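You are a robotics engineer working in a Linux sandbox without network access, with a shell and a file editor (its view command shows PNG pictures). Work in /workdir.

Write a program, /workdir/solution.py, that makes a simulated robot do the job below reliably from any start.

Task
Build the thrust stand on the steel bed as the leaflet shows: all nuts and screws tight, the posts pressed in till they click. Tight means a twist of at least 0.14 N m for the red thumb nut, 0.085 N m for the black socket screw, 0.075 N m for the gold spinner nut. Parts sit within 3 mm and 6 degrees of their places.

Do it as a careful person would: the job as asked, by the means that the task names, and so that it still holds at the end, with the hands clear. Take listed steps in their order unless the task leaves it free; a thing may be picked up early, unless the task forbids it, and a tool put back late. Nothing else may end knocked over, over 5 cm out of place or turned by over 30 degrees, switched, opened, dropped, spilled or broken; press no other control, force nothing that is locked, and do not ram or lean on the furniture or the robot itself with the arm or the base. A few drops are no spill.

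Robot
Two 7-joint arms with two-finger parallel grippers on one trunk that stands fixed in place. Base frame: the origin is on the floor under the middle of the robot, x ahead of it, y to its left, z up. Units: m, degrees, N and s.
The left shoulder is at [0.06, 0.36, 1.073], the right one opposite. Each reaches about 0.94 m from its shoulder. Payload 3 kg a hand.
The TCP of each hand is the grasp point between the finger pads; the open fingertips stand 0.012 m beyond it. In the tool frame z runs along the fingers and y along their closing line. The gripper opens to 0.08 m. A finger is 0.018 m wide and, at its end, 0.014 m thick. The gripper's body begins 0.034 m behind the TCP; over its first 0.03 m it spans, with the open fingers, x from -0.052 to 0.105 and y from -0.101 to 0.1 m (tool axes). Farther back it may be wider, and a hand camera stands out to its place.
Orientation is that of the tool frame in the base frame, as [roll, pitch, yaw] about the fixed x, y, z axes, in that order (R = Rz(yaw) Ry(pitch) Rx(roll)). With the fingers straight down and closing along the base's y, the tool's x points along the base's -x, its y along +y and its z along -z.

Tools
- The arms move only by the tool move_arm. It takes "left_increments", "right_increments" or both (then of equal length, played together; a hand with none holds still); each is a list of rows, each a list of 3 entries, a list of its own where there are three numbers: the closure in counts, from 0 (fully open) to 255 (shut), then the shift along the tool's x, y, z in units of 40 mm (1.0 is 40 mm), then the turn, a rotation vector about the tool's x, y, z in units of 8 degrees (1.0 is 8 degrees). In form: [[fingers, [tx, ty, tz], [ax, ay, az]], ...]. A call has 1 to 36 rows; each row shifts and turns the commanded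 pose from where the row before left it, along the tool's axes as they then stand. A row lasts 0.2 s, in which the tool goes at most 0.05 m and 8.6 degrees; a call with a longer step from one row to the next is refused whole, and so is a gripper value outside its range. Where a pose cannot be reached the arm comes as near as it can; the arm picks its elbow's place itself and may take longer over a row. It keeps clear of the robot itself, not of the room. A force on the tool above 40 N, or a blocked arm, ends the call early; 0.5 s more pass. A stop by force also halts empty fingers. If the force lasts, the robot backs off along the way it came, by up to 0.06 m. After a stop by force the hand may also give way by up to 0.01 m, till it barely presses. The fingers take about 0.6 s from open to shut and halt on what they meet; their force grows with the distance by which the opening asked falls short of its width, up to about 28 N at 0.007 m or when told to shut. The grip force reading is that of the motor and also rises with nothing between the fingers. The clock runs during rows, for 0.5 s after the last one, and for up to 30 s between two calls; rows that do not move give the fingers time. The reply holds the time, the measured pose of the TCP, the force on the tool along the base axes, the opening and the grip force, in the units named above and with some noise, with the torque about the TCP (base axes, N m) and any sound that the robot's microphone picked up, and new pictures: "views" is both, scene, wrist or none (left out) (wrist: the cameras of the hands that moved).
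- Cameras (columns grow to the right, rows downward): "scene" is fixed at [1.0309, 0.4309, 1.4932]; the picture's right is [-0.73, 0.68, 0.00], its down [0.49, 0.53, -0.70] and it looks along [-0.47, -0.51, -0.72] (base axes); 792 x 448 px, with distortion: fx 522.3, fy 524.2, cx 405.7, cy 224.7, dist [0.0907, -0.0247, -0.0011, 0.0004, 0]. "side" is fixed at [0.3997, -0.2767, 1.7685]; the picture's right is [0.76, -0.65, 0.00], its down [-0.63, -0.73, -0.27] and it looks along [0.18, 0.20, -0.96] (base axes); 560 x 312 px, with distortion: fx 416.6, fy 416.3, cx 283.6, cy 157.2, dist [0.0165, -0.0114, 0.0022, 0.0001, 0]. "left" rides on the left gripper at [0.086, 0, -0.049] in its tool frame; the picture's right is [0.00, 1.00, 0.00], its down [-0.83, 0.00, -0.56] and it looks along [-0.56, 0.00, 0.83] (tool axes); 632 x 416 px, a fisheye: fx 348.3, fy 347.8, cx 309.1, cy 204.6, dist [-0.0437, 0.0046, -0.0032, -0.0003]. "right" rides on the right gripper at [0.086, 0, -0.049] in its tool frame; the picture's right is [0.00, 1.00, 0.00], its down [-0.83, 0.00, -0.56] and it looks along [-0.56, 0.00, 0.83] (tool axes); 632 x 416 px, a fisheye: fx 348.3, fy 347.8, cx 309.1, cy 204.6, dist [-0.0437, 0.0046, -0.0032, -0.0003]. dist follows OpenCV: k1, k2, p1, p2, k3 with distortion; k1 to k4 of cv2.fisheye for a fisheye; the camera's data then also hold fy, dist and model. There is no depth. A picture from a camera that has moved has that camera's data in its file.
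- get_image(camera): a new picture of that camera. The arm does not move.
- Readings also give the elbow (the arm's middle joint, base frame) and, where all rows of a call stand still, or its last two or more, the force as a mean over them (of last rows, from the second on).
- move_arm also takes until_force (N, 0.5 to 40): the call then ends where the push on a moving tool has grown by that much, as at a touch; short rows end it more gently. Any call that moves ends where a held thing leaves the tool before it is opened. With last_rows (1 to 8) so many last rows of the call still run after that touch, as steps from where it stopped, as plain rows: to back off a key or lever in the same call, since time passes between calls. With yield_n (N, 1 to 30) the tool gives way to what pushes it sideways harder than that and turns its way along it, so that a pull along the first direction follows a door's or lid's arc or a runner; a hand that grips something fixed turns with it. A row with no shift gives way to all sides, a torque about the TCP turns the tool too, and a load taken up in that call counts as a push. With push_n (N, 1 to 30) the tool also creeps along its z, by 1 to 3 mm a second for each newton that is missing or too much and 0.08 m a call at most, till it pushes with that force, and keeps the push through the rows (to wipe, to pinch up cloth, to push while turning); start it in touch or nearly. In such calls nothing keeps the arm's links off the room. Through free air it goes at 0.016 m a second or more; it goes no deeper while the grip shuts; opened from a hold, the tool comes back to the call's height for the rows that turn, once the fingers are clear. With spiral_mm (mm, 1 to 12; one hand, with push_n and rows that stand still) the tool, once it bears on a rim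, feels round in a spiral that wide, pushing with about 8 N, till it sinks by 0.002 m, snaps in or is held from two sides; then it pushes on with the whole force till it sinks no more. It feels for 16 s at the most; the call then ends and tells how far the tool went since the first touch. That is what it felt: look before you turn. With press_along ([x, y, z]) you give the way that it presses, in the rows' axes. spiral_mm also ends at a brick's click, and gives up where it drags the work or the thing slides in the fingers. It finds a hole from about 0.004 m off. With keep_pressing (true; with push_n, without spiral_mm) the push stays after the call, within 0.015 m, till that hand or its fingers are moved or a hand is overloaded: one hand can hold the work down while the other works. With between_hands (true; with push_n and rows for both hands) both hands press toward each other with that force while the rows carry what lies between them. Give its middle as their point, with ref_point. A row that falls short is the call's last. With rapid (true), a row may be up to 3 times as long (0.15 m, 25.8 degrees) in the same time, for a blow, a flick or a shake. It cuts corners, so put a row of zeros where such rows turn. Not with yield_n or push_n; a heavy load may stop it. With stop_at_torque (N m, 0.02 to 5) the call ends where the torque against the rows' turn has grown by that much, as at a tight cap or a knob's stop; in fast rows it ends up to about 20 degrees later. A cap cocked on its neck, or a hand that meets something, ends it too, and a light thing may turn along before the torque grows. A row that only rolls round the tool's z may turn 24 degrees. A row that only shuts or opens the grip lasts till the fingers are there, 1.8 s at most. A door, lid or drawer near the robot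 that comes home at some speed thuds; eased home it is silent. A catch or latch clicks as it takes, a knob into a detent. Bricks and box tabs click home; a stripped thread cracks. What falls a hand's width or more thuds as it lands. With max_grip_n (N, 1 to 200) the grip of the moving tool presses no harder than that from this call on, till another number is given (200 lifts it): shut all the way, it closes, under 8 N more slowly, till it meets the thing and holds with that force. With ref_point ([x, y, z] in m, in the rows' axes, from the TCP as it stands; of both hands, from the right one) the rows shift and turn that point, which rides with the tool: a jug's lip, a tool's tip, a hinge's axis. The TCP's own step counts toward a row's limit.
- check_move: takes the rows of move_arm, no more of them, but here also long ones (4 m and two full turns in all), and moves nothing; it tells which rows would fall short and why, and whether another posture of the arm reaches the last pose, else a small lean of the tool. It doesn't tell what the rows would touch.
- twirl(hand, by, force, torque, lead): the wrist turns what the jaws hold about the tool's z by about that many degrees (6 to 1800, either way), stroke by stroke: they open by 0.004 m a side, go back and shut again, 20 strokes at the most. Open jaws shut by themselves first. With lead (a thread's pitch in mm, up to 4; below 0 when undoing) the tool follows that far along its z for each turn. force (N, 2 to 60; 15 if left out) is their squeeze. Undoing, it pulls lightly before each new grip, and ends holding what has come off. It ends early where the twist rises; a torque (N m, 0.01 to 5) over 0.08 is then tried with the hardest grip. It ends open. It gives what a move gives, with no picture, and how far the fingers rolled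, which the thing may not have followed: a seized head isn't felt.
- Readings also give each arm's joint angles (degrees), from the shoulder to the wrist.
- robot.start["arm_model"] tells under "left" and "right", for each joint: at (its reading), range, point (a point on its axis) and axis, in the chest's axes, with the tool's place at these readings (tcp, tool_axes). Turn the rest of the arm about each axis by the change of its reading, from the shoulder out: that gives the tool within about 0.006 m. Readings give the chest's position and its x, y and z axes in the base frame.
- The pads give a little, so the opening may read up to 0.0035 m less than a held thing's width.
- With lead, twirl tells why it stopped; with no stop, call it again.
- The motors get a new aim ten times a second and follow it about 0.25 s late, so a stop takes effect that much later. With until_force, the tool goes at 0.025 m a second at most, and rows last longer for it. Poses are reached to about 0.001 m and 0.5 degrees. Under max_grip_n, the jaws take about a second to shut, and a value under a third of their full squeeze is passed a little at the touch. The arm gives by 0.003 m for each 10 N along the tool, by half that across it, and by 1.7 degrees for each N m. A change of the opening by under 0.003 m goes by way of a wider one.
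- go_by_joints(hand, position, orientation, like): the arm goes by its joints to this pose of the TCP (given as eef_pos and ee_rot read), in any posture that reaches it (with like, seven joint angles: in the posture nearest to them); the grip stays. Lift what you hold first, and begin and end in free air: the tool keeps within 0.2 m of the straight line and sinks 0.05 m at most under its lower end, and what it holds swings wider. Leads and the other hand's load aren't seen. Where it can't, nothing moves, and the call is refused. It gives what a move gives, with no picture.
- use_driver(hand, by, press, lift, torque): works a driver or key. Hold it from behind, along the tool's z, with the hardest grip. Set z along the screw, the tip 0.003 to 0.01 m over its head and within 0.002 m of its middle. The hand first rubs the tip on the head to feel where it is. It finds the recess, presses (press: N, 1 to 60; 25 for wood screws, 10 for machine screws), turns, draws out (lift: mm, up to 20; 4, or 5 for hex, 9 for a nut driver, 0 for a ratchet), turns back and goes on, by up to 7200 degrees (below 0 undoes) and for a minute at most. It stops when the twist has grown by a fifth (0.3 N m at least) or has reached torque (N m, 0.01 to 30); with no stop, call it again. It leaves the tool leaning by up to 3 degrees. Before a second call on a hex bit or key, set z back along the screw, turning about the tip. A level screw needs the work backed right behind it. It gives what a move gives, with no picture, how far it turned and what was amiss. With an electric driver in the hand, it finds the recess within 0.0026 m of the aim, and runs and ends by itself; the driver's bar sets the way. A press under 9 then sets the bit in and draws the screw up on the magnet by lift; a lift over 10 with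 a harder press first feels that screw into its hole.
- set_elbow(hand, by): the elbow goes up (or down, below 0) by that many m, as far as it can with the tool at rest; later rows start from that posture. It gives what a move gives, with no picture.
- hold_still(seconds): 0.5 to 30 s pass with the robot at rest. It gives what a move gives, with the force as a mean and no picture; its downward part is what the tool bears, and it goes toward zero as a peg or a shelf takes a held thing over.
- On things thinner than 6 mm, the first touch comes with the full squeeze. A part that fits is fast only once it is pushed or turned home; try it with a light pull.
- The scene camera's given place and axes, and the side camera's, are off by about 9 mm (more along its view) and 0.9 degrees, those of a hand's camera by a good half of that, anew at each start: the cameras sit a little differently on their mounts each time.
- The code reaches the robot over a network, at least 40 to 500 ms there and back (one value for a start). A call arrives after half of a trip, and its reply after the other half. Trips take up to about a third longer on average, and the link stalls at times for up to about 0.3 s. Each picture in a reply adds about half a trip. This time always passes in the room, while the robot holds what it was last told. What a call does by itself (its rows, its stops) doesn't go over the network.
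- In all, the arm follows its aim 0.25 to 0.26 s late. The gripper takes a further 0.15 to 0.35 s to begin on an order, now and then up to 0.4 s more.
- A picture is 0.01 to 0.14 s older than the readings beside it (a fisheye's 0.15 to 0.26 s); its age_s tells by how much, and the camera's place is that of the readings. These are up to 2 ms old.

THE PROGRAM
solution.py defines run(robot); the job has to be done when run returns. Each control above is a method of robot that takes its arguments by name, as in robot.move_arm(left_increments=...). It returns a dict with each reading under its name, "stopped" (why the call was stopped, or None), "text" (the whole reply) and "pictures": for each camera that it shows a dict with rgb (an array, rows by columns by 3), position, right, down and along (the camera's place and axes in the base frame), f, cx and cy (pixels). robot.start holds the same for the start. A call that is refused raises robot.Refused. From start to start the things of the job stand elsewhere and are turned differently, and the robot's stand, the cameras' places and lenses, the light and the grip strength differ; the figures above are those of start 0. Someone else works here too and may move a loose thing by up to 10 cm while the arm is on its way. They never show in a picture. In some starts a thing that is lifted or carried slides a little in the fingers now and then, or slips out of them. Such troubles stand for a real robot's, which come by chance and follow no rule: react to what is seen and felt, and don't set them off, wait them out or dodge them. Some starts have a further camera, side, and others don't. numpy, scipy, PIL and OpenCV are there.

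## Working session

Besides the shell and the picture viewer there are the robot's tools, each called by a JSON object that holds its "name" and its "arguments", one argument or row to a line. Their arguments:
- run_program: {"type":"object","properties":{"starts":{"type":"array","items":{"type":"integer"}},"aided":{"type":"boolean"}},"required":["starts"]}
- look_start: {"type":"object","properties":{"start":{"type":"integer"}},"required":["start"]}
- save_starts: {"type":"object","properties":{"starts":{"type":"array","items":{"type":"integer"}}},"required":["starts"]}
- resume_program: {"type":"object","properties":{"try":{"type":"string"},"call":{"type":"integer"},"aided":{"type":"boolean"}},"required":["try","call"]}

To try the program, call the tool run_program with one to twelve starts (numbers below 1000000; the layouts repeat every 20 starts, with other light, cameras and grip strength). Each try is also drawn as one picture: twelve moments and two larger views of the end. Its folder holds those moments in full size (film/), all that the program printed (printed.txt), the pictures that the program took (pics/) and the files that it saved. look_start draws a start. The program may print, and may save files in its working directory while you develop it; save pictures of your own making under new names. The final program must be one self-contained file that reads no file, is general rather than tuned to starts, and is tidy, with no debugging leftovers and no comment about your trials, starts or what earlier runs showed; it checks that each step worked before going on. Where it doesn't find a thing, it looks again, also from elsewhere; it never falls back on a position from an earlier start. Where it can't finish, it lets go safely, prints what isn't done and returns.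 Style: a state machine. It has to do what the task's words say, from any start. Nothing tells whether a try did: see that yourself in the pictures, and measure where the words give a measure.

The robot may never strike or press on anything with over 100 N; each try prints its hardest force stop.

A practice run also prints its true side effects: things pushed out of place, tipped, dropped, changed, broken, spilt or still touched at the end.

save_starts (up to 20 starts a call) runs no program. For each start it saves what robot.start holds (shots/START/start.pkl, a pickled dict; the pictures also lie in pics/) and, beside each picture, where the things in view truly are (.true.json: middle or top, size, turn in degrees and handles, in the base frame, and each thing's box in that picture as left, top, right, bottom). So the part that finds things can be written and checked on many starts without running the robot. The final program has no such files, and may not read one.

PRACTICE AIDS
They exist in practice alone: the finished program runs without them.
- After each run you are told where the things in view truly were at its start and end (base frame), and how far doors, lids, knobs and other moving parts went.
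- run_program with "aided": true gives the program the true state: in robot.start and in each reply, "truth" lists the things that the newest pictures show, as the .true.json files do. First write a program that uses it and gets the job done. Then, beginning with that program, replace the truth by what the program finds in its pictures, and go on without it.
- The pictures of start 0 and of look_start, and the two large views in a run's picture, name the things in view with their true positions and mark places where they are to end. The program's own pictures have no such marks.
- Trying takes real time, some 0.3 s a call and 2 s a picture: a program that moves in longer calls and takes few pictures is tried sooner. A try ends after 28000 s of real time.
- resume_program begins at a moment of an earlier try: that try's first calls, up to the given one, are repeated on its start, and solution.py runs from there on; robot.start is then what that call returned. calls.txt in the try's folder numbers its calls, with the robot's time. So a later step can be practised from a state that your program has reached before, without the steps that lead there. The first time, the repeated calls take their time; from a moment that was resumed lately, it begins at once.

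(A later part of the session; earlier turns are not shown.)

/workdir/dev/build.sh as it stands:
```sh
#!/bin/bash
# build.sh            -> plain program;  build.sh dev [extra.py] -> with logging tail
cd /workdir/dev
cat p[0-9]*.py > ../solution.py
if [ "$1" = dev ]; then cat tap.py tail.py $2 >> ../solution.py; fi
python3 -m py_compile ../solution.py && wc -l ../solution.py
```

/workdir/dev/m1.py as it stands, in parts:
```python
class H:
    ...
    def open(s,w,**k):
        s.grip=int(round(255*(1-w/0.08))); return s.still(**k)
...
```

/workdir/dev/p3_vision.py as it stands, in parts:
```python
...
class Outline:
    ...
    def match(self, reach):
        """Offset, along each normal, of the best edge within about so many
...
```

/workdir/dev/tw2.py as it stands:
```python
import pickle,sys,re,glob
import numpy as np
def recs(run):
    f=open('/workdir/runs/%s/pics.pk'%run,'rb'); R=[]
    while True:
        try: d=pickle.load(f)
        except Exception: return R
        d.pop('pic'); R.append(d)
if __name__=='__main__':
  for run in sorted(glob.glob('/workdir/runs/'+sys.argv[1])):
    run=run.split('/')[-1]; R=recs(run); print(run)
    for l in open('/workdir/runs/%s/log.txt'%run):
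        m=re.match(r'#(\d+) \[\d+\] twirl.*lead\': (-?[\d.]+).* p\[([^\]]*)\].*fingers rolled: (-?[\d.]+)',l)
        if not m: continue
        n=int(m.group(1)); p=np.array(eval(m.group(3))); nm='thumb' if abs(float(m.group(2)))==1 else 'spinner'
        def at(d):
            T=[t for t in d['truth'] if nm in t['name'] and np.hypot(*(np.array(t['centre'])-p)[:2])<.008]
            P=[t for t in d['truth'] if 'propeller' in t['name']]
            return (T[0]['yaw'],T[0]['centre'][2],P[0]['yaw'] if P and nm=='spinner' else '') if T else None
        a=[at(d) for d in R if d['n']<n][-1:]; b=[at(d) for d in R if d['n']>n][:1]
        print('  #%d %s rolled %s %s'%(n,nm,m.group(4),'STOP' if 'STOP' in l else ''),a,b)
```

{"name": "resume_program", "arguments": {
  "try": "015_start1001",
  "call": 132,
  "aided": true
}}

```text
start 1001: the program ran to its end; ended at 971 s after 177 calls; force stops 0; side effects: none; picture: runs/016_start1001/film.png
truly, at the start (base frame, m): brass spacer block middle [0.457, 0.052, 0.746], turned 97.0 degrees; load cell middle [0.47, -0.129, 0.753], turned 95.0 degrees; mounted motor middle [0.471, -0.32, 0.764], turned 42.0 degrees; pink propeller middle [0.678, -0.377, 0.757], turned -78.0 degrees; guard ring middle [0.664, 0.164, 0.748], turned 5.0 degrees; red thumb nut middle [0.754, 0.008, 0.747], turned 48.0 degrees; red thumb nut middle [0.632, 0.041, 0.747], turned 24.0 degrees; black socket screw middle [0.517, -0.505, 0.749], turned 45.0 degrees; black socket screw middle [0.771, -0.265, 0.749], turned 125.0 degrees; guard post middle [0.54, 0.135, 0.784], turned -90.0 degrees; guard post middle [0.54, 0.09, 0.784], turned -90.0 degrees; guard post middle [0.54, 0.045, 0.784], turned -90.0 degrees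; gold spinner nut middle [0.41, -0.25, 0.751], turned -141.0 degrees; blue hex driver middle [0.558, -0.427, 0.815], turned -90.0 degrees; steel bed middle [0.638, -0.145, 0.768], turned -90.0 degrees; boxed receiver middle [0.563, 0.32, 0.748], turned -170.0 degrees
truly, at the end (base frame, m): brass spacer block middle [0.636, -0.07, 0.756], turned 90.0 degrees; load cell middle [0.637, -0.122, 0.775], turned -90.0 degrees; mounted motor middle [0.471, -0.32, 0.764], turned 42.0 degrees; pink propeller middle [0.678, -0.377, 0.757], turned -78.0 degrees; guard ring middle [0.664, 0.164, 0.748], turned 5.0 degrees; red thumb nut middle [0.637, -0.093, 0.791], turned 16.0 degrees; red thumb nut middle [0.632, 0.041, 0.747], turned 24.0 degrees; black socket screw middle [0.517, -0.505, 0.749], turned 45.0 degrees; black socket screw middle [0.771, -0.265, 0.749], turned 125.0 degrees; guard post middle [0.54, 0.135, 0.784], turned -90.0 degrees; guard post middle [0.54, 0.09, 0.784], turned -90.0 degrees; guard post middle [0.54, 0.045, 0.784], turned -90.0 degrees; gold spinner nut middle [0.41, -0.25, 0.751], turned -141.0 degrees; steel bed middle [0.637, -0.145, 0.768], turned -90.0 degrees; leaflet middle [0.896, -0.155, 0.873], turned -90.0 degrees; blue hex driver middle [0.558, -0.427, 0.815], turned -90.0 degrees
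truly, parts that move: teal mailer front wall turns from 90 (shut) to 0 (open) degrees: 0 at the start, 0 to 0 on the way, 0 at the end; teal mailer right inner wall turns from 90 (shut) to 0 (open) degrees: -0 at the start, -0 to -0 on the way, -0 at the end
```

```bash
cd /workdir; cat runs/016_start1001/out.txt | cut -c1-420
```

```text
true 25.0 z0.791 hand -109.8 M[-0.02, -0.01, 0.0] gf0.1
['stopped', 'text', 'clock', 'left_eef_pos', 'left_ee_rot', 'left_contact_force', 'left_mean force', 'left_moment', 'left_gripper_width', 'left_finger_force', 'left_joint angles', 'left_elbow', 'right_eef_pos', 'right_ee_rot', 'right_contact_force', 'right_mean force', 'right_moment', 'right_gripper_width', 'right_finger_force', 'right_joint angles', 'right_elbow', 'chest position', 'chest axes', 'truth', 'pictures']
clock: 421.9
left_eef_pos: [0.3004, 0.6204, 1.1488]
left_ee_rot: [-180.0, 0.0, -180.0]
left_contact_force: [0.3, 0.7, -0.3]
left_mean force: [0.2, -0.01, -0.04]
left_moment: [-0.03, 0.01, 0.0]
left_gripper_width: 0.0798
left_finger_force: 0.2
left_joint angles: [-11.5, -43.1, -27.9, 141.3, -19.0, 78.8, -28.9]
left_elbow: [-0.1048, 0.3642, 1.3523]
right_eef_pos: [0.6369, -0.0938, 0.799]
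right_ee_rot: [-180.0, -0.3, -109.8]
right_contact_force: [-0.1, 0.9, 0.2]
right_mean force: [0.06, 0.11, 0.13]
right_moment: [0.02, 0.02, 0.0]
right_gripper_width: 0.0299
right_finger_force: 0.1
right_joint angles: [16.9, 38.2, 8.1, 106.8, -8.9, 35.9, -39.6]
right_elbow: [0.3082, -0.2734, 1.2688]
chest position: [0.0001, -0.0001, 1.0728]
chest axes: [[1.0, 0.0, 0.0], [0.0, 1.0, 0.0], [0.0, 0.0, 1.0]]
twirl -150 1.0 30 rolled -150.0 | None | [] true 174.0 z0.791 hand 40.3 M[-0.01, 0.02, 0.01] gf0.1
twirl 200 0.02 30 rolled 2.0 | the twist at the wrist rose to the torque asked for | [] true 172.0 z0.791 hand 39.5 M[0.01, 0.03, 0.04] gf0.0
twirl 200 0.04 30 rolled 85.0 | the twist at the wrist rose to the torque asked for | [] true 88.0 z0.791 hand -44.9 M[-0.02, 0.02, -0.01] gf0.0
twirl 200 0.06 30 rolled 32.0 | the twist at the wrist rose to the torque asked for | [] true 46.0 z0.791 hand -56.8 M[0.0, 0.02, -0.03] gf0.1
twirl 200 0.08 30 rolled 2.0 | the twist at the wrist rose to the torque asked for | [] true 46.0 z0.791 hand -57.3 M[0.03, -0.01, 0.01] gf0.0
twirl 200 0.1 30 rolled 2.0 | the twist at the wrist rose to the torque asked for | [] true 44.0 z0.791 hand -60.3 M[0.02, -0.02, -0.03] gf0.0
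twirl 200 0.12 30 rolled 2.0 | the twist at the wrist rose to the torque asked for | [] true 40.0 z0.791 hand -65.1 M[-0.01, 0.0, 0.0] gf0.2
twirl 200 0.14 30 rolled 2.0 | the twist at the wrist rose to the torque asked for | [] true 36.0 z0.791 hand -69.1 M[-0.01, 0.01, -0.03] gf0.1
twirl 200 0.17 30 rolled 2.0 | the twist at the wrist rose to the torque asked for | [] true 30.0 z0.791 hand -75.2 M[-0.01, 0.01, -0.01] gf0.1
twirl 200 0.2 30 rolled 2.0 | the twist at the wrist rose to the torque asked for | [] true 23.0 z0.791 hand -81.9 M[0.0, 0.01, -0.03] gf0.0
twirl 200 0.2 30 rolled 2.0 | the twist at the wrist rose to the torque asked for | [] true 22.0 z0.791 hand -84.9 M[0.0, 0.02, -0.02] gf0.1
twirl 200 0.25 30 rolled 200.0 | None | [] true 20.0 z0.791 hand 104.4 M[-0.03, 0.02, 0.0] gf0.1
twirl 200 0.25 30 rolled 12.0 | the twist at the wrist rose to the torque asked for | [] true 20.0 z0.791 hand -89.8 M[0.05, -0.02, 0.02] gf0.0
twirl 200 0.3 30 rolled 200.0 | None | [] true 19.0 z0.791 hand 70.3 M[-0.02, 0.03, 0.01] gf0.0
twirl -150 1.0 30 rolled -150.0 | None | [] true 143.0 z0.791 hand -139.7 M[0.0, 0.0, 0.02] gf0.0
grip 2 M [0.02, 0.01, -0.01, -0.02, 0.0, 0.03] true 94.0 z0.791 hand -135.6 M[-0.01, -0.01, -0.01] gf2.7
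grip 2 M [0.01, 0.01, 0.0, -0.04, -0.03, -0.01] true 50.0 z0.791 hand -131.3 M[-0.01, 0.0, 0.0] gf2.9
grip 3 M [-0.07, -0.01, 0.02, 0.01, 0.01, 0.01] true 49.0 z0.791 hand -127.7 M[0.01, 0.0, -0.04] gf2.3
grip 4 M [0.02, 0.02, -0.01, 0.03, 0.04, 0.02] true 49.0 z0.791 hand -86.8 M[-0.02, -0.03, 0.02] gf2.9
grip 6 M [-0.02, -0.01, 0.01, 0.01, -0.02, 0.0] true 46.0 z0.791 hand -83.0 M[-0.01, 0.0, 0.01] gf4.9
grip 8 M [0.01, -0.03, -0.04, 0.01, -0.01, -0.05] true 44.0 z0.791 hand -78.7 M[-0.01, 0.01, -0.04] gf8.8
grip 10 M [0.04, 0.05, -0.01, 0.01, 0.0, 0.0] true 44.0 z0.791 hand -74.8 M[0.04, 0.01, -0.01] gf9.8
grip 13 M [0.08, 0.06, 0.02, 0.06, 0.02, 0.09] true 38.0 z0.791 hand -70.7 M[0.03, 0.02, 0.03] gf11.9
grip 16 M [-0.03, -0.04, -0.02, -0.01, 0.0, -0.04] true 32.0 z0.791 hand -66.6 M[-0.01, 0.0, 0.01] gf15.7
grip 20 M [-0.01, 0.0, -0.04, -0.05, 0.0, -0.03] true 30.0 z0.791 hand -62.6 M[-0.01, 0.02, 0.0] gf16.1
grip 24 M [0.06, 0.09, 0.04, 0.07, 0.06, 0.03] true 25.0 z0.791 hand -58.6 M[-0.07, 0.08, 0.03] gf23.2
grip 200 M [0.19, 0.07, 0.05, 0.04, 0.07, 0.09] true 22.0 z0.791 hand -54.6 M[-0.02, 0.06, 0.06] gf26.5
twirl 200 0.2 30 rolled 89.0 | the twist at the wrist rose to the torque asked for | [] true 20.0 z0.791 hand -178.9 M[0.02, 0.0, -0.03] gf0.1
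twirl 200 0.25 30 rolled 141.0 | the twist at the wrist rose to the torque asked for | [] true 19.0 z0.791 hand -148.4 M[-0.01, -0.01, -0.02] gf0.1
twirl 200 0.3 30 rolled 200.0 | None | [] true 18.0 z0.791 hand -168.8 M[-0.01, -0.02, -0.02] gf0.0
twirl 200 0.35 30 rolled 200.0 | None | [] true 17.0 z0.791 hand 170.9 M[-0.01, -0.02, 0.03] gf0.0
twirl 200 0.4 30 rolled 200.0 | None | [] true 17.0 z0.791 hand 151.1 M[0.02, 0.0, -0.04] gf0.1
twirl 200 0.5 30 rolled 200.0 | None | [] true 16.0 z0.791 hand 131.2 M[-0.01, 0.04, 0.01] gf0.1
```

```bash
cd /workdir/dev && grep PROBE ../runs/015_start1001/out.txt | grep -v thumb | awk '{print $2,$3,$4,$6,$10,"true",$16,"gf",$18}' | tr -d ']' | paste - - - | column -t | cut -c1-200
```

```text
bash: column: command not found
```

```bash
cd /workdir/dev && python3 - <<'EOF'
import re,numpy as np
rows={}
for l in open('../runs/015_start1001/out.txt'):
    m=re.match(r'PROBE (\w+) (-?\d) (\d+) yaw (\S+) M \[(.*?)\] F \[(.*?)\] true (\S+)',l)
    if m and m[1]!='thumb': rows.setdefault((m[1],m[2]),[]).append((float(m[4]),float(m[5].split(',')[2]),m[7]))
for k,v in rows.items():
    print(k); print(' yaw',[x[0] for x in v]); print(' M',[x[1] for x in v]); print(' true',[x[2] for x in v])
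EOF
python3 tw2.py '015_start1*' | head -60
```

```text
('screw', '1')
 yaw [-144.2, -145.2, -146.2, -147.2, -148.2, -149.2, -150.1, -151.0, -152.1, -153.3, -153.9, -155.1, -156.2, -156.8, -158.0, -159.0, -160.1, -161.1, -162.1, -163.1]
 M [0.02, 0.03, 0.03, 0.01, 0.0, 0.05, 0.02, 0.08, 0.2, 0.22, 0.19, 0.22, 0.21, 0.21, 0.23, 0.22, 0.21, 0.26, 0.23, 0.28]
 true ['8.0', '8.0', '8.0', '8.0', '8.0', '8.0', '8.0', '8.0', '8.0', '7.0', '6.0', '5.0', '4.0', '3.0', '2.0', '1.0', '0.0', '-1.0', '-2.0', '-3.0']
('screw', '-1')
 yaw [-91.5, -90.5, -89.5, -88.5, -87.5, -86.5, -85.5, -84.6, -83.6, -82.7, -81.7, -80.5, -79.4, -78.5, -77.4, -76.7, -75.6, -74.8, -73.5, -72.6, -71.5, -70.6, -69.7, -68.6, -67.7, -66.5]
 M [0.02, -0.01, 0.02, 0.0, 0.02, -0.02, -0.01, 0.0, -0.01, -0.04, -0.19, -0.13, -0.12, -0.15, -0.13, -0.11, -0.11, -0.07, -0.09, -0.05, -0.11, -0.07, -0.08, -0.07, -0.05, -0.04]
 true ['-1.0', '-1.0', '-1.0', '-1.0', '-1.0', '-1.0', '-1.0', '-1.0', '-1.0', '-1.0', '-1.0', '0.0', '1.0', '2.0', '3.0', '4.0', '5.0', '6.0', '7.0', '8.0', '9.0', '10.0', '11.0', '12.0', '13.0', '15.0']
('spinner', '-1')
 yaw [-134.4, -133.5, -132.7, -131.7, -130.6, -129.8, -128.9, -127.5, -126.7, -125.6, -124.8, -123.8, -122.8, -121.7, -120.6, -119.7, -118.8, -117.7, -116.7, -115.8, -114.6, -113.7, -112.5, -111.5, -110.3, -109.6]
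 M [0.02, -0.12, -0.08, -0.07, -0.1, -0.12, -0.15, -0.15, -0.08, -0.1, -0.13, -0.06, -0.12, -0.07, -0.13, -0.07, -0.09, -0.08, -0.07, -0.04, -0.04, -0.01, -0.03, -0.03, -0.02, -0.09]
 true ['29.0', '29.0', '29.0', '30.0', '31.0', '32.0', '32.0', '33.0', '34.0', '35.0', '36.0', '37.0', '38.0', '39.0', '40.0', '41.0', '42.0', '43.0', '44.0', '45.0', '46.0', '47.0', '48.0', '49.0', '50.0', '51.0']
015_start1001
  #111 thumb rolled 970.0  [(39.0, 0.797, '')] [(155.0, 0.794, '')]
  #121 thumb rolled 1110.0  [(155.0, 0.794, '')] [(119.0, 0.791, '')]
  #132 thumb rolled 85.0 STOP [(119.0, 0.791, '')] [(20.0, 0.791, '')]
  #189 thumb rolled 1090.0  [(8.0, 0.797, '')] [(4.0, 0.794, '')]
  #198 thumb rolled 940.0  [(4.0, 0.794, '')] [(146.0, 0.791, '')]
  #209 thumb rolled 147.0 STOP [(146.0, 0.791, '')] [(9.0, 0.791, '')]
  #518 spinner rolled 980.0  [(-151.0, 0.871, -93.0)] [(-49.0, 0.832, -93.0)]
  #529 spinner rolled 940.0  [(-49.0, 0.832, -93.0)] [(88.0, 0.83, -93.0)]
  #538 spinner rolled 44.0 STOP [(88.0, 0.83, -93.0)] [(51.0, 0.83, -93.0)]
015_start12
  #139 thumb rolled 1020.0  [(-138.0, 0.797, '')] [(-80.0, 0.794, '')]
  #147 thumb rolled 950.0  [(-80.0, 0.794, '')] [(53.0, 0.791, '')]
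  #158 thumb rolled 240.0 STOP [(53.0, 0.791, '')] [(-157.0, 0.791, '')]
  #193 thumb rolled 1020.0  [(164.0, 0.797, '')] [(-135.0, 0.794, '')]
  #202 thumb rolled 940.0  [(-135.0, 0.794, '')] [(4.0, 0.792, '')]
  #212 thumb rolled 224.0 STOP [(4.0, 0.792, '')] [(144.0, 0.791, '')]
  #425 spinner rolled 1080.0  [(37.0, 0.869, -90.0)] [(38.0, 0.832, -90.0)]
  #436 spinner rolled 903.0 STOP [(38.0, 0.832, -90.0)] [(-137.0, 0.83, -90.0)]
015_start14
015_start15
  #113 thumb rolled 1030.0  [(-17.0, 0.797, '')] [(34.0, 0.794, '')]
  #121 thumb rolled 930.0  [(34.0, 0.794, '')] [(180.0, 0.791, '')]
  #132 thumb rolled 162.0 STOP [(180.0, 0.791, '')] [(-28.0, 0.791, '')]
  #164 thumb rolled 970.0  [(-7.0, 0.797, '')] [(97.0, 0.794, '')]
  #175 thumb rolled 940.0  [(97.0, 0.794, '')] [(-117.0, 0.792, '')]
  #186 thumb rolled 249.0 STOP [(-117.0, 0.792, '')] [(-23.0, 0.791, '')]
  #411 spinner rolled 950.0  [(-2.0, 0.869, -90.0)] [(136.0, 0.833, -90.0)]
  #422 spinner rolled 940.0  [(136.0, 0.833, -90.0)] [(-85.0, 0.83, -91.0)]
  #429 spinner rolled 70.0 STOP [(-85.0, 0.83, -91.0)] [(-172.0, 0.83, -90.0)]
015_start16
  #110 thumb rolled 970.0  [(132.0, 0.797, '')] [(-116.0, 0.794, '')]
  #121 thumb rolled 930.0  [(-116.0, 0.794, '')] [(30.0, 0.792, '')]
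  #132 thumb rolled 265.0 STOP [(30.0, 0.792, '')] [(116.0, 0.791, '')]
  #161 thumb rolled 1030.0  [(-70.0, 0.797, '')] [(-24.0, 0.794, '')]
  #172 thumb rolled 940.0  [(-24.0, 0.794, '')] [(124.0, 0.791, '')]
  #182 thumb rolled 224.0 STOP [(124.0, 0.791, '')] [(-90.0, 0.791, '')]
  #433 spinner rolled 980.0  [(142.0, 0.872, -90.0)] [(-116.0, 0.832, -90.0)]
  #444 spinner rolled 940.0  [(-116.0, 0.832, -90.0)] [(25.0, 0.83, -90.0)]
  #455 spinner rolled 44.0 STOP [(25.0, 0.83, -90.0)] [(-34.0, 0.83, -90.0)]
015_start19
  #124 thumb rolled 940.0  [(-83.0, 0.797, '')] [(64.0, 0.794, '')]
  #135 thumb rolled 1110.0  [(64.0, 0.794, '')] [(30.0, 0.791, '')]
  #142 thumb rolled 162.0 STOP [(30.0, 0.791, '')] [(-138.0, 0.791, '')]
  #178 thumb rolled 1000.0  [(-53.0, 0.797, '')] [(33.0, 0.794, '')]
  #189 thumb rolled 940.0  [(33.0, 0.794, '')] [(176.0, 0.792, '')]
  #200 thumb rolled 256.0 STOP [(176.0, 0.792, '')] [(-61.0, 0.791, '')]
  #436 spinner rolled 1020.0  [(37.0, 0.872, -90.0)] [(95.0, 0.832, -91.0)]
  #444 spinner rolled 940.0  [(95.0, 0.832, -91.0)] [(-129.0, 0.83, -91.0)]
  #455 spinner rolled 1.0 STOP [(-129.0, 0.83, -91.0)] [(-141.0, 0.83, -91.0)]
```

```bash
cd /workdir && cat > solution.py <<'EOF'
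import numpy as np
def run(robot):
    f=open('out.txt','w')
    def say(*a): f.write(' '.join(str(x) for x in a)+'\n'); f.flush()
    Z=[0,0,0]
    def yaw(g):
        rep=robot.move_arm(right_increments=[[g,Z,Z]],views='wrist')
        p=np.array(rep['right_eef_pos']); T=[t for t in rep.get('truth') or [] if 'thumb' in t['name']]
        t=min(T,key=lambda t:np.hypot(*(np.array(t['centre'])-p)[:2])) if T else {}
        return 'true %s hand %s M%s gf%s'%(t.get('yaw'),rep['right_ee_rot'][2],rep['right_moment'],rep['right_finger_force'])
    def roll(deg,grip,rate=4.0,**k):
        n=int(round(abs(deg)/rate))
        return robot.move_arm(right_increments=[[grip,Z,[0,0,np.sign(deg)*rate/8]]]*n,**k)
    for g,seq in ((17,(0.02,0.03,0.04,0.05,0.06,0.08,0.1,0.12,0.14,0.16)),(200,(0.03,0.06,0.1,0.14,0.18,0.22))):
        robot.move_arm(right_increments=[[160,Z,Z]],max_grip_n=200)
        robot.move_arm(right_increments=[[255,Z,Z]])
        roll(-48 if g==17 else -32,255,4)
        say('undone',yaw(255))
        for tq in seq:
            robot.move_arm(right_increments=[[160,Z,Z]])
            robot.move_arm(right_increments=[[255,Z,Z]],max_grip_n=g)
            r0=robot.move_arm(right_increments=[[255,Z,Z]]*2)
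            rep=roll(18,255,0.5,stop_at_torque=tq)
            say('grip',g,'tq',tq,'from',r0['right_ee_rot'][2],r0['right_moment'][2],'stop',rep['stopped'],rep['right_moment'][2],yaw(255))
    robot.move_arm(right_increments=[[160,Z,Z]])
EOF
```

```text
(no output)
```

{"name": "resume_program", "arguments": {
  "try": "015_start1001",
  "call": 132,
  "aided": true
}}

```text
start 1001: the program ran to its end; ended at 583 s after 89 calls; force stops 0; side effects: none; picture: runs/017_start1001/film.png
truly, at the start (base frame, m): brass spacer block middle [0.457, 0.052, 0.746], turned 97.0 degrees; load cell middle [0.47, -0.129, 0.753], turned 95.0 degrees; mounted motor middle [0.471, -0.32, 0.764], turned 42.0 degrees; pink propeller middle [0.678, -0.377, 0.757], turned -78.0 degrees; guard ring middle [0.664, 0.164, 0.748], turned 5.0 degrees; red thumb nut middle [0.754, 0.008, 0.747], turned 48.0 degrees; red thumb nut middle [0.632, 0.041, 0.747], turned 24.0 degrees; black socket screw middle [0.517, -0.505, 0.749], turned 45.0 degrees; black socket screw middle [0.771, -0.265, 0.749], turned 125.0 degrees; guard post middle [0.54, 0.135, 0.784], turned -90.0 degrees; guard post middle [0.54, 0.09, 0.784], turned -90.0 degrees; guard post middle [0.54, 0.045, 0.784], turned -90.0 degrees; gold spinner nut middle [0.41, -0.25, 0.751], turned -141.0 degrees; blue hex driver middle [0.558, -0.427, 0.815], turned -90.0 degrees; steel bed middle [0.638, -0.145, 0.768], turned -90.0 degrees; boxed receiver middle [0.563, 0.32, 0.748], turned -170.0 degrees
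truly, at the end (base frame, m): brass spacer block middle [0.636, -0.07, 0.756], turned 90.0 degrees; load cell middle [0.637, -0.122, 0.775], turned -90.0 degrees; mounted motor middle [0.471, -0.32, 0.764], turned 42.0 degrees; pink propeller middle [0.678, -0.377, 0.757], turned -78.0 degrees; guard ring middle [0.664, 0.164, 0.748], turned 5.0 degrees; red thumb nut middle [0.637, -0.093, 0.791], turned 27.0 degrees; red thumb nut middle [0.632, 0.041, 0.747], turned 24.0 degrees; black socket screw middle [0.517, -0.505, 0.749], turned 45.0 degrees; black socket screw middle [0.771, -0.265, 0.749], turned 125.0 degrees; guard post middle [0.54, 0.135, 0.784], turned -90.0 degrees; guard post middle [0.54, 0.09, 0.784], turned -90.0 degrees; guard post middle [0.54, 0.045, 0.784], turned -90.0 degrees; gold spinner nut middle [0.41, -0.25, 0.751], turned -141.0 degrees; steel bed middle [0.637, -0.145, 0.768], turned -90.0 degrees; leaflet middle [0.896, -0.155, 0.873], turned -90.0 degrees; blue hex driver middle [0.558, -0.427, 0.815], turned -90.0 degrees
```

```bash
cd /workdir; cat runs/017_start1001/out.txt | cut -c1-260
```

```text
undone true 72.0 hand -61.9 M[-0.08, 0.07, 0.02] gf26.9
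grip 17 tq 0.02 from -62.0 0.03 stop stopped in row 3 (right hand): the torque grew by the amount asked; the commanded pose is now the measured one -0.05 true 71.0 hand -62.5 M[-0.01, -0.03, -0.02] gf15.3
grip 17 tq 0.03 from -62.5 -0.02 stop stopped in row 35 (right hand): the torque grew by the amount asked; the commanded pose is now the measured one 0.0 true 55.0 hand -79.6 M[0.01, -0.02, 0.02] gf15.6
grip 17 tq 0.04 from -79.6 0.0 stop stopped in row 10 (right hand): the torque grew by the amount asked; the commanded pose is now the measured one 0.11 true 51.0 hand -83.9 M[-0.02, 0.05, 0.02] gf15.9
grip 17 tq 0.05 from -83.9 -0.01 stop stopped in row 4 (right hand): the torque grew by the amount asked; the commanded pose is now the measured one -0.04 true 50.0 hand -84.6 M[0.03, -0.06, -0.02] gf15.7
grip 17 tq 0.06 from -84.6 0.02 stop stopped in row 3 (right hand): the torque grew by the amount asked; the commanded pose is now the measured one -0.05 true 49.0 hand -85.0 M[-0.01, -0.01, -0.05] gf15.7
grip 17 tq 0.08 from -85.0 0.01 stop stopped in row 9 (right hand): the torque grew by the amount asked; the commanded pose is now the measured one -0.03 true 47.0 hand -88.3 M[0.0, -0.01, -0.01] gf15.7
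grip 17 tq 0.1 from -88.3 -0.02 stop stopped in row 12 (right hand): the torque grew by the amount asked; the commanded pose is now the measured one -0.05 true 42.0 hand -93.3 M[0.02, -0.02, -0.02] gf15.5
grip 17 tq 0.12 from -93.3 -0.02 stop stopped in row 8 (right hand): the torque grew by the amount asked; the commanded pose is now the measured one -0.03 true 39.0 hand -96.1 M[0.04, -0.04, -0.05] gf15.2
grip 17 tq 0.14 from -96.1 -0.03 stop stopped in row 7 (right hand): the torque grew by the amount asked; the commanded pose is now the measured one 0.0 true 37.0 hand -99.0 M[0.01, -0.07, 0.02] gf15.9
grip 17 tq 0.16 from -99.0 0.05 stop stopped in row 11 (right hand): the torque grew by the amount asked; the commanded pose is now the measured one -0.01 true 34.0 hand -103.6 M[-0.02, 0.01, -0.02] gf15.6
undone true 64.0 hand -71.5 M[0.05, -0.01, 0.04] gf26.8
grip 200 tq 0.03 from -71.5 -0.02 stop stopped in row 26 (right hand): the torque grew by the amount asked; the commanded pose is now the measured one 0.07 true 52.0 hand -83.9 M[0.02, 0.0, 0.03] gf27.5
grip 200 tq 0.06 from -83.9 0.0 stop stopped in row 5 (right hand): the torque grew by the amount asked; the commanded pose is now the measured one 0.04 true 50.0 hand -85.8 M[0.05, -0.01, 0.07] gf26.5
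grip 200 tq 0.1 from -85.8 0.0 stop stopped in row 15 (right hand): the torque grew by the amount asked; the commanded pose is now the measured one -0.08 true 43.0 hand -92.3 M[-0.01, -0.07, -0.01] gf27.1
grip 200 tq 0.14 from -92.3 0.02 stop stopped in row 15 (right hand): the torque grew by the amount asked; the commanded pose is now the measured one -0.08 true 37.0 hand -98.7 M[-0.08, -0.01, 0.0] gf27.7
grip 200 tq 0.18 from -98.7 0.05 stop stopped in row 16 (right hand): the torque grew by the amount asked; the commanded pose is now the measured one -0.05 true 31.0 hand -105.5 M[-0.06, 0.1, -0.04] gf27.4
grip 200 tq 0.22 from -105.5 0.0 stop stopped in row 13 (right hand): the torque grew by the amount asked; the commanded pose is now the measured one -0.01 true 27.0 hand -111.0 M[-0.11, -0.06, 0.03] gf27.0
```

```bash
cd /workdir/dev && ./build.sh dev hook_a.py
cat p3_vision.py
```

```text
2196 ../solution.py


# --------------------------------------------------------------------------
# Pictures
# --------------------------------------------------------------------------

def ramp(value, low, high):
    return np.clip((value - low) / (high - low), 0, 1)


def likeness(paint, rgb):
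    """How well colours (0 to 255) agree with a paint, from 0 to 1."""
    colours = np.asarray(rgb, np.float32).reshape(-1, 1, 3)
    hue, saturation, value = cv2.cvtColor(colours, cv2.COLOR_RGB2HSV).reshape(-1, 3).T

    colourful = saturation * value / (value + 8)

    def tinted(middle, width, least):
        near = ramp(np.abs(wrap(hue - middle)), width + 8, width)
        return near * ramp(colourful, least - 0.12, least)

    agreement = {
        "black": lambda: ramp(value, 65, 38) * ramp(colourful, 0.42, 0.26),
        "silver": lambda: ramp(colourful, 0.35, 0.2) * ramp(value, 14, 30),
        "white": lambda: ramp(colourful, 0.3, 0.2) * ramp(value, 35, 65),
        "red": lambda: tinted(1, 7, 0.5),
        "rose": lambda: tinted(1, 10, 0.26),
        "orange": lambda: tinted(16, 12, 0.55),
        "wood": lambda: tinted(33, 12, 0.35),
        "brass": lambda: tinted(58, 22, 0.45) * ramp(saturation + hue / 150, 0.82, 0.94),
        "green": lambda: tinted(132, 30, 0.26),
        "steel": lambda: tinted(212, 18, 0.35),
        "blue": lambda: tinted(222, 14, 0.62),
        "pink": lambda: tinted(332, 18, 0.45),
    }[paint]()
    return agreement.reshape(np.shape(rgb)[:-1])


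def contrast(step, mean):
    """A colour step relative to the colour about it, with brightness played
    down so that shadows count for little."""
    size = np.linalg.norm(mean, axis=-1, keepdims=True) + 1e-6
    shade = (step * mean).sum(-1, keepdims=True) * mean / size ** 2
    return (step - 0.6 * shade) / (size + 34)


def saturate(strength):
    return strength ** 4 / (strength ** 4 + 0.04 ** 4)


def edge_field(image):
    """Edges as complex numbers: size from 0 to 1, angle twice that of the normal."""
    mean = cv2.GaussianBlur(image, (0, 0), 2.0)
    across = contrast(cv2.Sobel(image, -1, 1, 0, scale=0.25), mean)
    down = contrast(cv2.Sobel(image, -1, 0, 1, scale=0.25), mean)
    field = ((across + 1j * down) ** 2).sum(-1)
    return (field / (np.abs(field) + 0.05 ** 2)).astype(np.complex64)


class View:
    """A picture of a hand's fisheye camera. The mount, shared by all views of
    that camera, tells how the camera really sits relative to its given pose."""

    def __init__(self, picture, mount, tool, opening):
        self.focus = np.array([picture["f"], picture["fy"]])
        self.middle = np.array([picture["cx"], picture["cy"]])
        self.rgb = np.asarray(picture["rgb"], np.float32)
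        self.rgb = np.maximum(self.rgb - 0.88 * self._haze(), 0)
        self.lens = np.append(np.array(picture["dist"], float)[::-1], 1.0)
        self.given = shift(*picture["position"])
        axes = np.array([picture["right"], picture["down"], picture["along"]]).T
        self.given[:3, :3] = Rotation.from_matrix(axes).as_matrix()
        self.mount, self.tool = mount, tool
        self.fingers = fingers(opening)

    def _haze(self):
        """The grey that the lens lays over the whole picture, read from its darkest spots."""
        pixels = np.moveaxis(np.indices(self.rgb.shape[1::-1]), 0, -1).swapaxes(0, 1)
        smooth = cv2.GaussianBlur(self.rgb, (0, 0), 1.5)
        return np.float32(np.percentile(smooth[self.holds(pixels)].min(-1), 0.3))

    @property
    def pose(self):
        return self.given @ self.mount

    def project(self, points):
        pose = self.pose
        seen = (points - pose[:3, 3]) @ pose[:3, :3]
        off_axis = np.hypot(seen[..., 0], seen[..., 1]) + 1e-12
        angle = np.arctan2(off_axis, seen[..., 2])
        bent = angle * np.polyval(self.lens, np.minimum(angle, 1.3) ** 2)
        return seen[..., :2] * (bent / off_axis)[..., None] * self.focus + self.middle

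    def holds(self, pixels, border=4):
        inside = (pixels > border) & (pixels < np.array(self.rgb.shape[1::-1]) - 1 - border)
        return inside.all(-1) & (np.linalg.norm((pixels - self.middle) / self.focus, axis=-1) < 1.0)

    def colours(self, pixels):
        return sample(self.rgb, pixels)

    def clear_of_fingers(self, pixels):
        clear = np.ones(self.rgb.shape[:2], np.float32)
        for corners in apply(self.tool, self.fingers.corners).reshape(-1, 8, 3):
            cv2.fillConvexPoly(clear, cv2.convexHull(self.project(corners).astype(np.int32)), 0)
        return sample(cv2.erode(clear, np.ones((15, 15))), pixels)

    def sees(self, points, blockers):
        """Which points are in the picture, and hidden neither by the fingers
        nor by the blockers, which are (shape, pose) pairs."""
        seen = self.holds(self.project(points))
        eye = self.pose[:3, 3]
        for shape, pose in [(self.fingers, self.tool)] + list(blockers):
            back = inverse(pose)
            local, local_eye = apply(back, points), apply(back, eye)
            miss = np.cross(unit(local - local_eye), shape.centre - local_eye)
            near = np.flatnonzero(seen & (np.linalg.norm(miss, axis=1) < shape.radius))
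            if len(near):
                seen[near] = ~shape.shades(local[near], local_eye)
        return seen


def sample(image, pixels):
    return cv2.remap(image, pixels.astype(np.float32), None, cv2.INTER_LINEAR,
                     borderMode=cv2.BORDER_REPLICATE)


# --------------------------------------------------------------------------
# Fitting a shape to pictures
# --------------------------------------------------------------------------

def twist_pose(twist):
    pose = shift(*twist[:3])
    pose[:3, :3] = Rotation.from_rotvec(twist[3:]).as_matrix()
    return pose


def pose_twist(pose):
    return np.append(pose[:3, 3], Rotation.from_matrix(pose[:3, :3]).as_rotvec())


def spread(x=0.0, y=0.0, z=0.0, roll=0.0, pitch=0.0, yaw=0.0):
    """Uncertainty of a pose, from millimetres and degrees."""
    return np.append(np.array([x, y, z]) * MM, np.radians([roll, pitch, yaw])) + 1e-7


class Outline:
    """The edge points of a shape that a view shows."""

    def __init__(self, shape, pose, view, blockers=(), marks_only=False):
        to_eye = unit(apply(inverse(pose), view.pose[:3, 3]) - shape.points)
        facing = (shape.faces * to_eye[:, None]).sum(-1)
        rim = facing[:, 0] * facing[:, 1] < 0
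        crease = shape.sharp & (facing.min(1) > 0.15)
        chosen = np.flatnonzero(crease & shape.marked if marks_only else rim | crease)
        chosen = chosen[view.sees(apply(pose, shape.points[chosen]), [(shape, pose), *blockers])]
        self.view = view
        self.local, self.along = shape.points[chosen], shape.along[chosen]
        self.weights = np.where(rim | shape.marked, 1.0, 0.4)[chosen]
        self.place(pose)

    def place(self, pose):
        self.points = apply(pose, self.local)
        self.pixels = self.view.project(self.points)
        nudged = self.view.project(self.points[:, None] + 1e-5 * np.eye(3))
        self.slopes = (nudged - self.pixels[:, None]) / 1e-5
        self.tangents = unit(((self.along @ pose[:3, :3].T)[..., None] * self.slopes).sum(1))
        self.normals = self.tangents[:, ::-1] * [1, -1]

    def motion(self, frame):
        """Pixel motion (points, 6, 2) for a small twist of the shape in a frame."""
        slopes = self.slopes.swapaxes(1, 2)
        turning = np.cross((self.points - frame[:3, 3])[:, None], slopes)
        return np.concatenate([slopes @ frame[:3, :3], turning @ frame[:3, :3]], -1).swapaxes(1, 2)

    def match(self, reach):
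        """Offset, along each normal, of the best edge within about so many
        pixels, and how clear that edge is."""
        steps = np.arange(-2 * reach - 1.5, 2 * reach + 1.51, 0.5)
        line = self.pixels[:, None] + steps[:, None] * self.normals[:, None]
        image = self.view.rgb
        colours = sum(sample(image, line + side * self.tangents[:, None]) for side in (-1, 0, 1)) / 3
        strength = np.linalg.norm(contrast(colours[:, 4:] - colours[:, :-4],
                                           colours.mean(1, keepdims=True)), axis=-1)
        before, here, after = strength[:, :-2], strength[:, 1:-1], strength[:, 2:]
        peak = (here >= before) & (here > after)
        offsets = steps[3:-3] + 0.25 * (before - after) / np.minimum(before + after - 2 * here, -1e-9)
        merit = np.where(peak, np.sqrt(here) * saturate(here) * np.exp(-0.5 * (offsets / reach) ** 2), 0)
        best = np.arange(len(merit)), merit.argmax(1)
        return np.where(peak[best], offsets[best], 0), np.where(peak[best], saturate(here[best]), 0)


def outlines(shape, pose, views, blockers, marks_only=False):
    found = [Outline(shape, pose, view, blockers, marks_only) for view in views]
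    return [outline for outline in found if len(outline.points) >= 8]


def search(shape, pose, views, frame, span, blockers=()):
    """The best pose on a grid of twists, within a span about the given one."""
    lines = outlines(shape, pose, views, blockers)
    if not lines:
        return pose
    motions = [line.motion(frame) for line in lines]
    pixels = span * np.linalg.norm(np.vstack(motions), axis=-1).mean(0)
    for stride in np.arange(1.5, 12, 0.25):
        halves = np.round(pixels / stride).astype(int)
        if np.prod(2 * halves + 1) < 6000:
            break
    axes = [np.linspace(-1, 1, 2 * half + 1) * width * (half > 0) for half, width in zip(halves, span)]
    twists = np.stack(np.meshgrid(*axes, indexing="ij"), -1).reshape(-1, 6)
    total, count = np.zeros(len(twists)), 0
    for line, motion in zip(lines, motions):
        field = edge_field(line.view.rgb)
        field = cv2.GaussianBlur(np.dstack([field.real, field.imag]), (0, 0), stride / 2)
        few = slice(None, None, len(motion) // 120 + 1)
        found = sample(field, line.pixels[few, None] + twists @ motion[few])
        angles = 2 * np.arctan2(line.normals[few, 1], line.normals[few, 0])
        wanted = np.stack([np.cos(angles), np.sin(angles)], -1)[:, None]
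        total += line.weights[few] @ np.maximum((found * wanted).sum(-1), 0)
        count += line.weights[few].sum()
    best = twists[np.argmax(total / count * (1 - 0.08 * ((twists / span) ** 2).sum(1)))]
    return frame @ twist_pose(best) @ inverse(frame) @ pose


def refine(shape, pose, views, frame, doubt, blockers=(), reaches=(3, 2, 1.5, 1, 1),
           marks_only=False, mount_doubt=None):
    """Moves the pose, and with mount_doubt also the views' mount, till the
    shape's edges lie on those in the pictures."""
    mount = views[0].mount
    stiffness = np.append(doubt, spread() if mount_doubt is None else mount_doubt) ** -2.0
    twist, start = np.zeros(6), inverse(frame) @ pose
    for index, reach in enumerate(reaches):
        if index % 3 == 0:
            lines = outlines(shape, pose, views, blockers, marks_only)
        if not lines:
            break
        rows, offsets, weights = [], [], []
        for line in lines:
            line.place(pose)
            offset, clearness = line.match(reach)
            motion = np.hstack([line.motion(frame @ shift(*twist[:3])), -line.motion(line.view.pose)])
            rows.append((motion * line.normals[:, None]).sum(-1))
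            offsets.append(offset)
            weights.append(clearness * line.weights)
        rows, offsets, weights = np.vstack(rows), np.hstack(offsets), np.hstack(weights)
        drift = np.append(twist, 0 * twist if mount_doubt is None else pose_twist(mount))
        step = np.zeros(12)
        for _ in range(4):
            trust = 0.5 * weights / (1 + ((offsets - rows @ step) / (0.5 * reach)) ** 2) ** 2
            step = np.linalg.solve(rows.T * trust @ rows + np.diag(stiffness),
                                   rows.T @ (trust * offsets) - stiffness * drift)
        twist += step[:6]
        pose = frame @ twist_pose(twist) @ start
        if mount_doubt is not None:
            mount[:] = mount @ twist_pose(step[6:])
    return pose


def agreement(shape, pose, views, blockers=()):
    """The share of the shape's edges, and of its worst paint, that the views bear out."""
    hits, edges, painted = 0.0, 0.0, {}
    for line in outlines(shape, pose, views, blockers):
        offsets, clearness = line.match(1.0)
        hits += line.weights @ (clearness * np.exp(-0.5 * (offsets / 0.9) ** 2))
        edges += line.weights.sum()
        to_eye = unit(apply(inverse(pose), line.view.pose[:3, 3]) - shape.skin)
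        chosen = np.flatnonzero(((shape.skin_normals * to_eye).sum(1) > 0.3) & (shape.paints != ""))
        chosen = chosen[line.view.sees(apply(pose, shape.skin[chosen]), [(shape, pose), *blockers])]
        for paint in set(shape.paints[chosen]):
            pixels = line.view.project(apply(pose, shape.skin[chosen[shape.paints[chosen] == paint]]))
            painted.setdefault(paint, []).extend(likeness(paint, line.view.colours(pixels[None])[0]))
    shares = [np.mean(spots) for spots in painted.values() if len(spots) >= 6]
    return hits / max(edges, 12), float(min(shares, default=1.0))


def share_in_sight(shape, pose, views, blockers):
    """How much of the shape's outline the blockers leave to be seen."""
    seen, whole = (sum(len(line.points) for line in outlines(shape, pose, views, others))
                   for others in (blockers, ()))
    return seen / max(whole, 1)


def nearest_views(point, views, count=3):
    showing = [view for view in views if view.sees(point[None], ())[0]]
    return sorted(showing, key=lambda view: np.linalg.norm(view.pose[:3, 3] - point))[:count]


# --------------------------------------------------------------------------
# Searching the bench
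# --------------------------------------------------------------------------

class TopView:
    """Several views laid over each other in one level plane; rows run along y."""

    def __init__(self, views, area, height, step):
        self.step = step
        self.xs, self.ys = (np.arange(low, high, step) for low, high in area)
        grid = np.stack(np.broadcast_arrays(self.xs[None], self.ys[:, None], height), -1)
        self.layers, self.weights = [], []
        for view in views:
            pixels = view.project(grid)
            rise = view.pose[2, 3] - height
            sharpness = (rise / np.linalg.norm(grid - view.pose[:3, 3], axis=-1)) ** 6 / rise ** 2
            smooth = cv2.GaussianBlur(view.rgb, (0, 0), 0.35 * step * view.focus[0] / rise)
            self.layers.append(sample(smooth, pixels))
            self.weights.append(sharpness * view.holds(pixels) * view.clear_of_fingers(pixels))
        self.weights = (self.weights / (np.sum(self.weights, 0) + 1e-3)).astype(np.float32)

    def blend(self, measure):
        return sum(weight * measure(layer) for layer, weight in zip(self.layers, self.weights))

    def paint(self, name):
        return self.blend(lambda layer: likeness(name, layer)).astype(np.float32)


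def resting(shape, roll=0.0, pitch=0.0):
    """Pose of a shape that lies, so turned, on the plane z = 0 with its middle over the origin."""
    pose = turn("y", pitch) @ turn("x", roll)
    x, y, _ = apply(pose, shape.centre)
    return shift(-x, -y, -apply(pose, shape.corners)[:, 2].min()) @ pose


def likely_spots(shape, rest, level, yaws, views, area, count):
    """Poses (the rest pose, shifted and turned) that make the shape's outline at
    a level, and its main paint, agree best with the views."""
    step = float(np.clip(shape.radius / 28, 1.5 * MM, 5 * MM))
    margin = shape.radius + 15 * MM
    top = TopView(views, [(low - margin, high + margin) for low, high in area], level, step)
    above = apply(inverse(rest), [0, 0, 10.0])
    facing = shape.faces @ unit(above)
    points, skin = apply(rest, shape.points), apply(rest, shape.skin)
    shown = ((facing.max(1) > 0.01) & (shape.sharp | (facing.min(1) <= 0.01))
             & (np.abs(points[:, 2] - level) < 9 * MM) & ~shape.shades(shape.points, above))
    names, counts = np.unique(shape.paints[shape.paints != ""], return_counts=True)
    paint = names[counts.argmax()] if len(names) else None
    painted = (shape.paints == paint) & (np.abs(skin[:, 2] - level) < 25 * MM) & ~shape.shades(shape.skin, above)
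    edges = cv2.GaussianBlur(top.blend(edge_field).view(np.float32).reshape(len(top.ys), -1, 2), (0, 0), 0.7)
    maps = [edges[..., 0], edges[..., 1]] + ([top.paint(paint)] if painted.any() else [])
    half = int(np.linalg.norm(skin[:, :2], axis=1).max() / step) + 6

    def stamp(spots, values, yaw):
        kernel = np.zeros((2 * half + 1, 2 * half + 1), np.float32)
        columns, rows = (np.round(apply(turn("z", yaw), spots)[:, :2] / step).astype(int) + half).T
        np.add.at(kernel, (rows, columns), values)
        return kernel

    best, best_yaw = np.full(maps[0].shape, -1.0), np.zeros(maps[0].shape)
    for yaw in yaws:
        along = shape.along[shown] @ (turn("z", yaw) @ rest)[:2, :3].T
        wanted = -(along[:, 0] + 1j * along[:, 1]) ** 2 / max(shown.sum(), 1)
        kernels = [stamp(points[shown], wanted.real, yaw), stamp(points[shown], wanted.imag, yaw)]
        inside, whole = stamp(skin[painted], 1, yaw) > 0, np.uint8(stamp(skin, 1, yaw) > 0)
        around = cv2.dilate(whole, np.ones((9, 9))) - cv2.dilate(whole, np.ones((5, 5)))
        kernels.append(np.float32(0.5 * inside / max(inside.sum(), 1) - 0.4 * around / around.sum()))
        response = sum(cv2.filter2D(image, -1, kernel, borderType=cv2.BORDER_CONSTANT)
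                       for image, kernel in zip(maps, kernels))
        best_yaw[response > best] = yaw
        best = np.maximum(best, response)
    within_x, within_y = ((low <= line) & (line <= high) for line, (low, high) in zip((top.xs, top.ys), area))
    rows, columns = np.nonzero((best >= cv2.dilate(best, np.ones((9, 9)))) & within_x & within_y[:, None])
    order = np.argsort(-best[rows, columns])[:count]
    return [flat(top.xs[column], top.ys[row], 0, best_yaw[row, column]) @ rest
            for row, column in zip(rows[order], columns[order])]


def upright_frame(shape, pose):
    return shift(*apply(pose, shape.centre))


def merit(shape, pose, views, blockers=()):
    edges, paint = agreement(shape, pose, views, blockers)
    return edges * (0.4 + 0.6 * min(1.0, paint / 0.5))


def settle_on(kind, pose, views, blockers, span_mm):
    """Fits a thing that lies at a known height near the given pose; gives its merit and pose."""
    shape = kind.shape
    turns = kind.period > 0 or 30 < lean_of(pose) < 150
    span_degrees = min(12.0, math.degrees(span_mm * MM / shape.radius)) * turns
    pose = search(shape, pose, views, upright_frame(shape, pose),
                  spread(span_mm, span_mm, yaw=span_degrees), blockers)
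    pose = refine(shape, pose, views, upright_frame(shape, pose), spread(3, 3, yaw=5 * turns), blockers)
    return merit(shape, pose, views, blockers), pose


def fit_within(shape, pose, views, blockers, pivot, span, doubt):
    """Searches and refines a pose, turning the shape about a point of its own."""
    pose = search(shape, pose, views, shift(*apply(pose, pivot)), span, blockers)
    pose = refine(shape, pose, views, shift(*apply(pose, pivot)), doubt, blockers)
    return merit(shape, pose, views, blockers), pose


def fit_in_fingers(shape, pose, view, contact):
    """Fits a held thing, which may have slid down or swung between the pads."""
    line = view.tool[:3, 1]
    frame = shift(*apply(view.tool, contact))
    frame[:3, :3] = np.stack([unit(np.cross(line, UP)), line, unit(UP - line[2] * line)], 1)
    steady = refine(shape, pose, [view], frame, spread(0.5, 0.3, 0.7, 0.3, 0.7, 0.5))
    fits = [(merit(shape, steady, [view]) + 0.06, steady)]
    for slide in (0, 7, 14, 21):
        slid = frame @ shift(z=-slide * MM) @ inverse(frame) @ pose
        slid = search(shape, slid, [view], frame, spread(2.5, 0, 4, 0, min(12, 0.25 / shape.radius)))
        slid = refine(shape, slid, [view], frame, spread(1, 0.3, 2, 0.3, 3, 0.5))
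        fits.append((merit(shape, slid, [view]) - 0.002 * slide, slid))
    return best_of(fits)


def best_of(fits):
    return max(fits, key=lambda fit: fit[0], default=(0.0, None))
```

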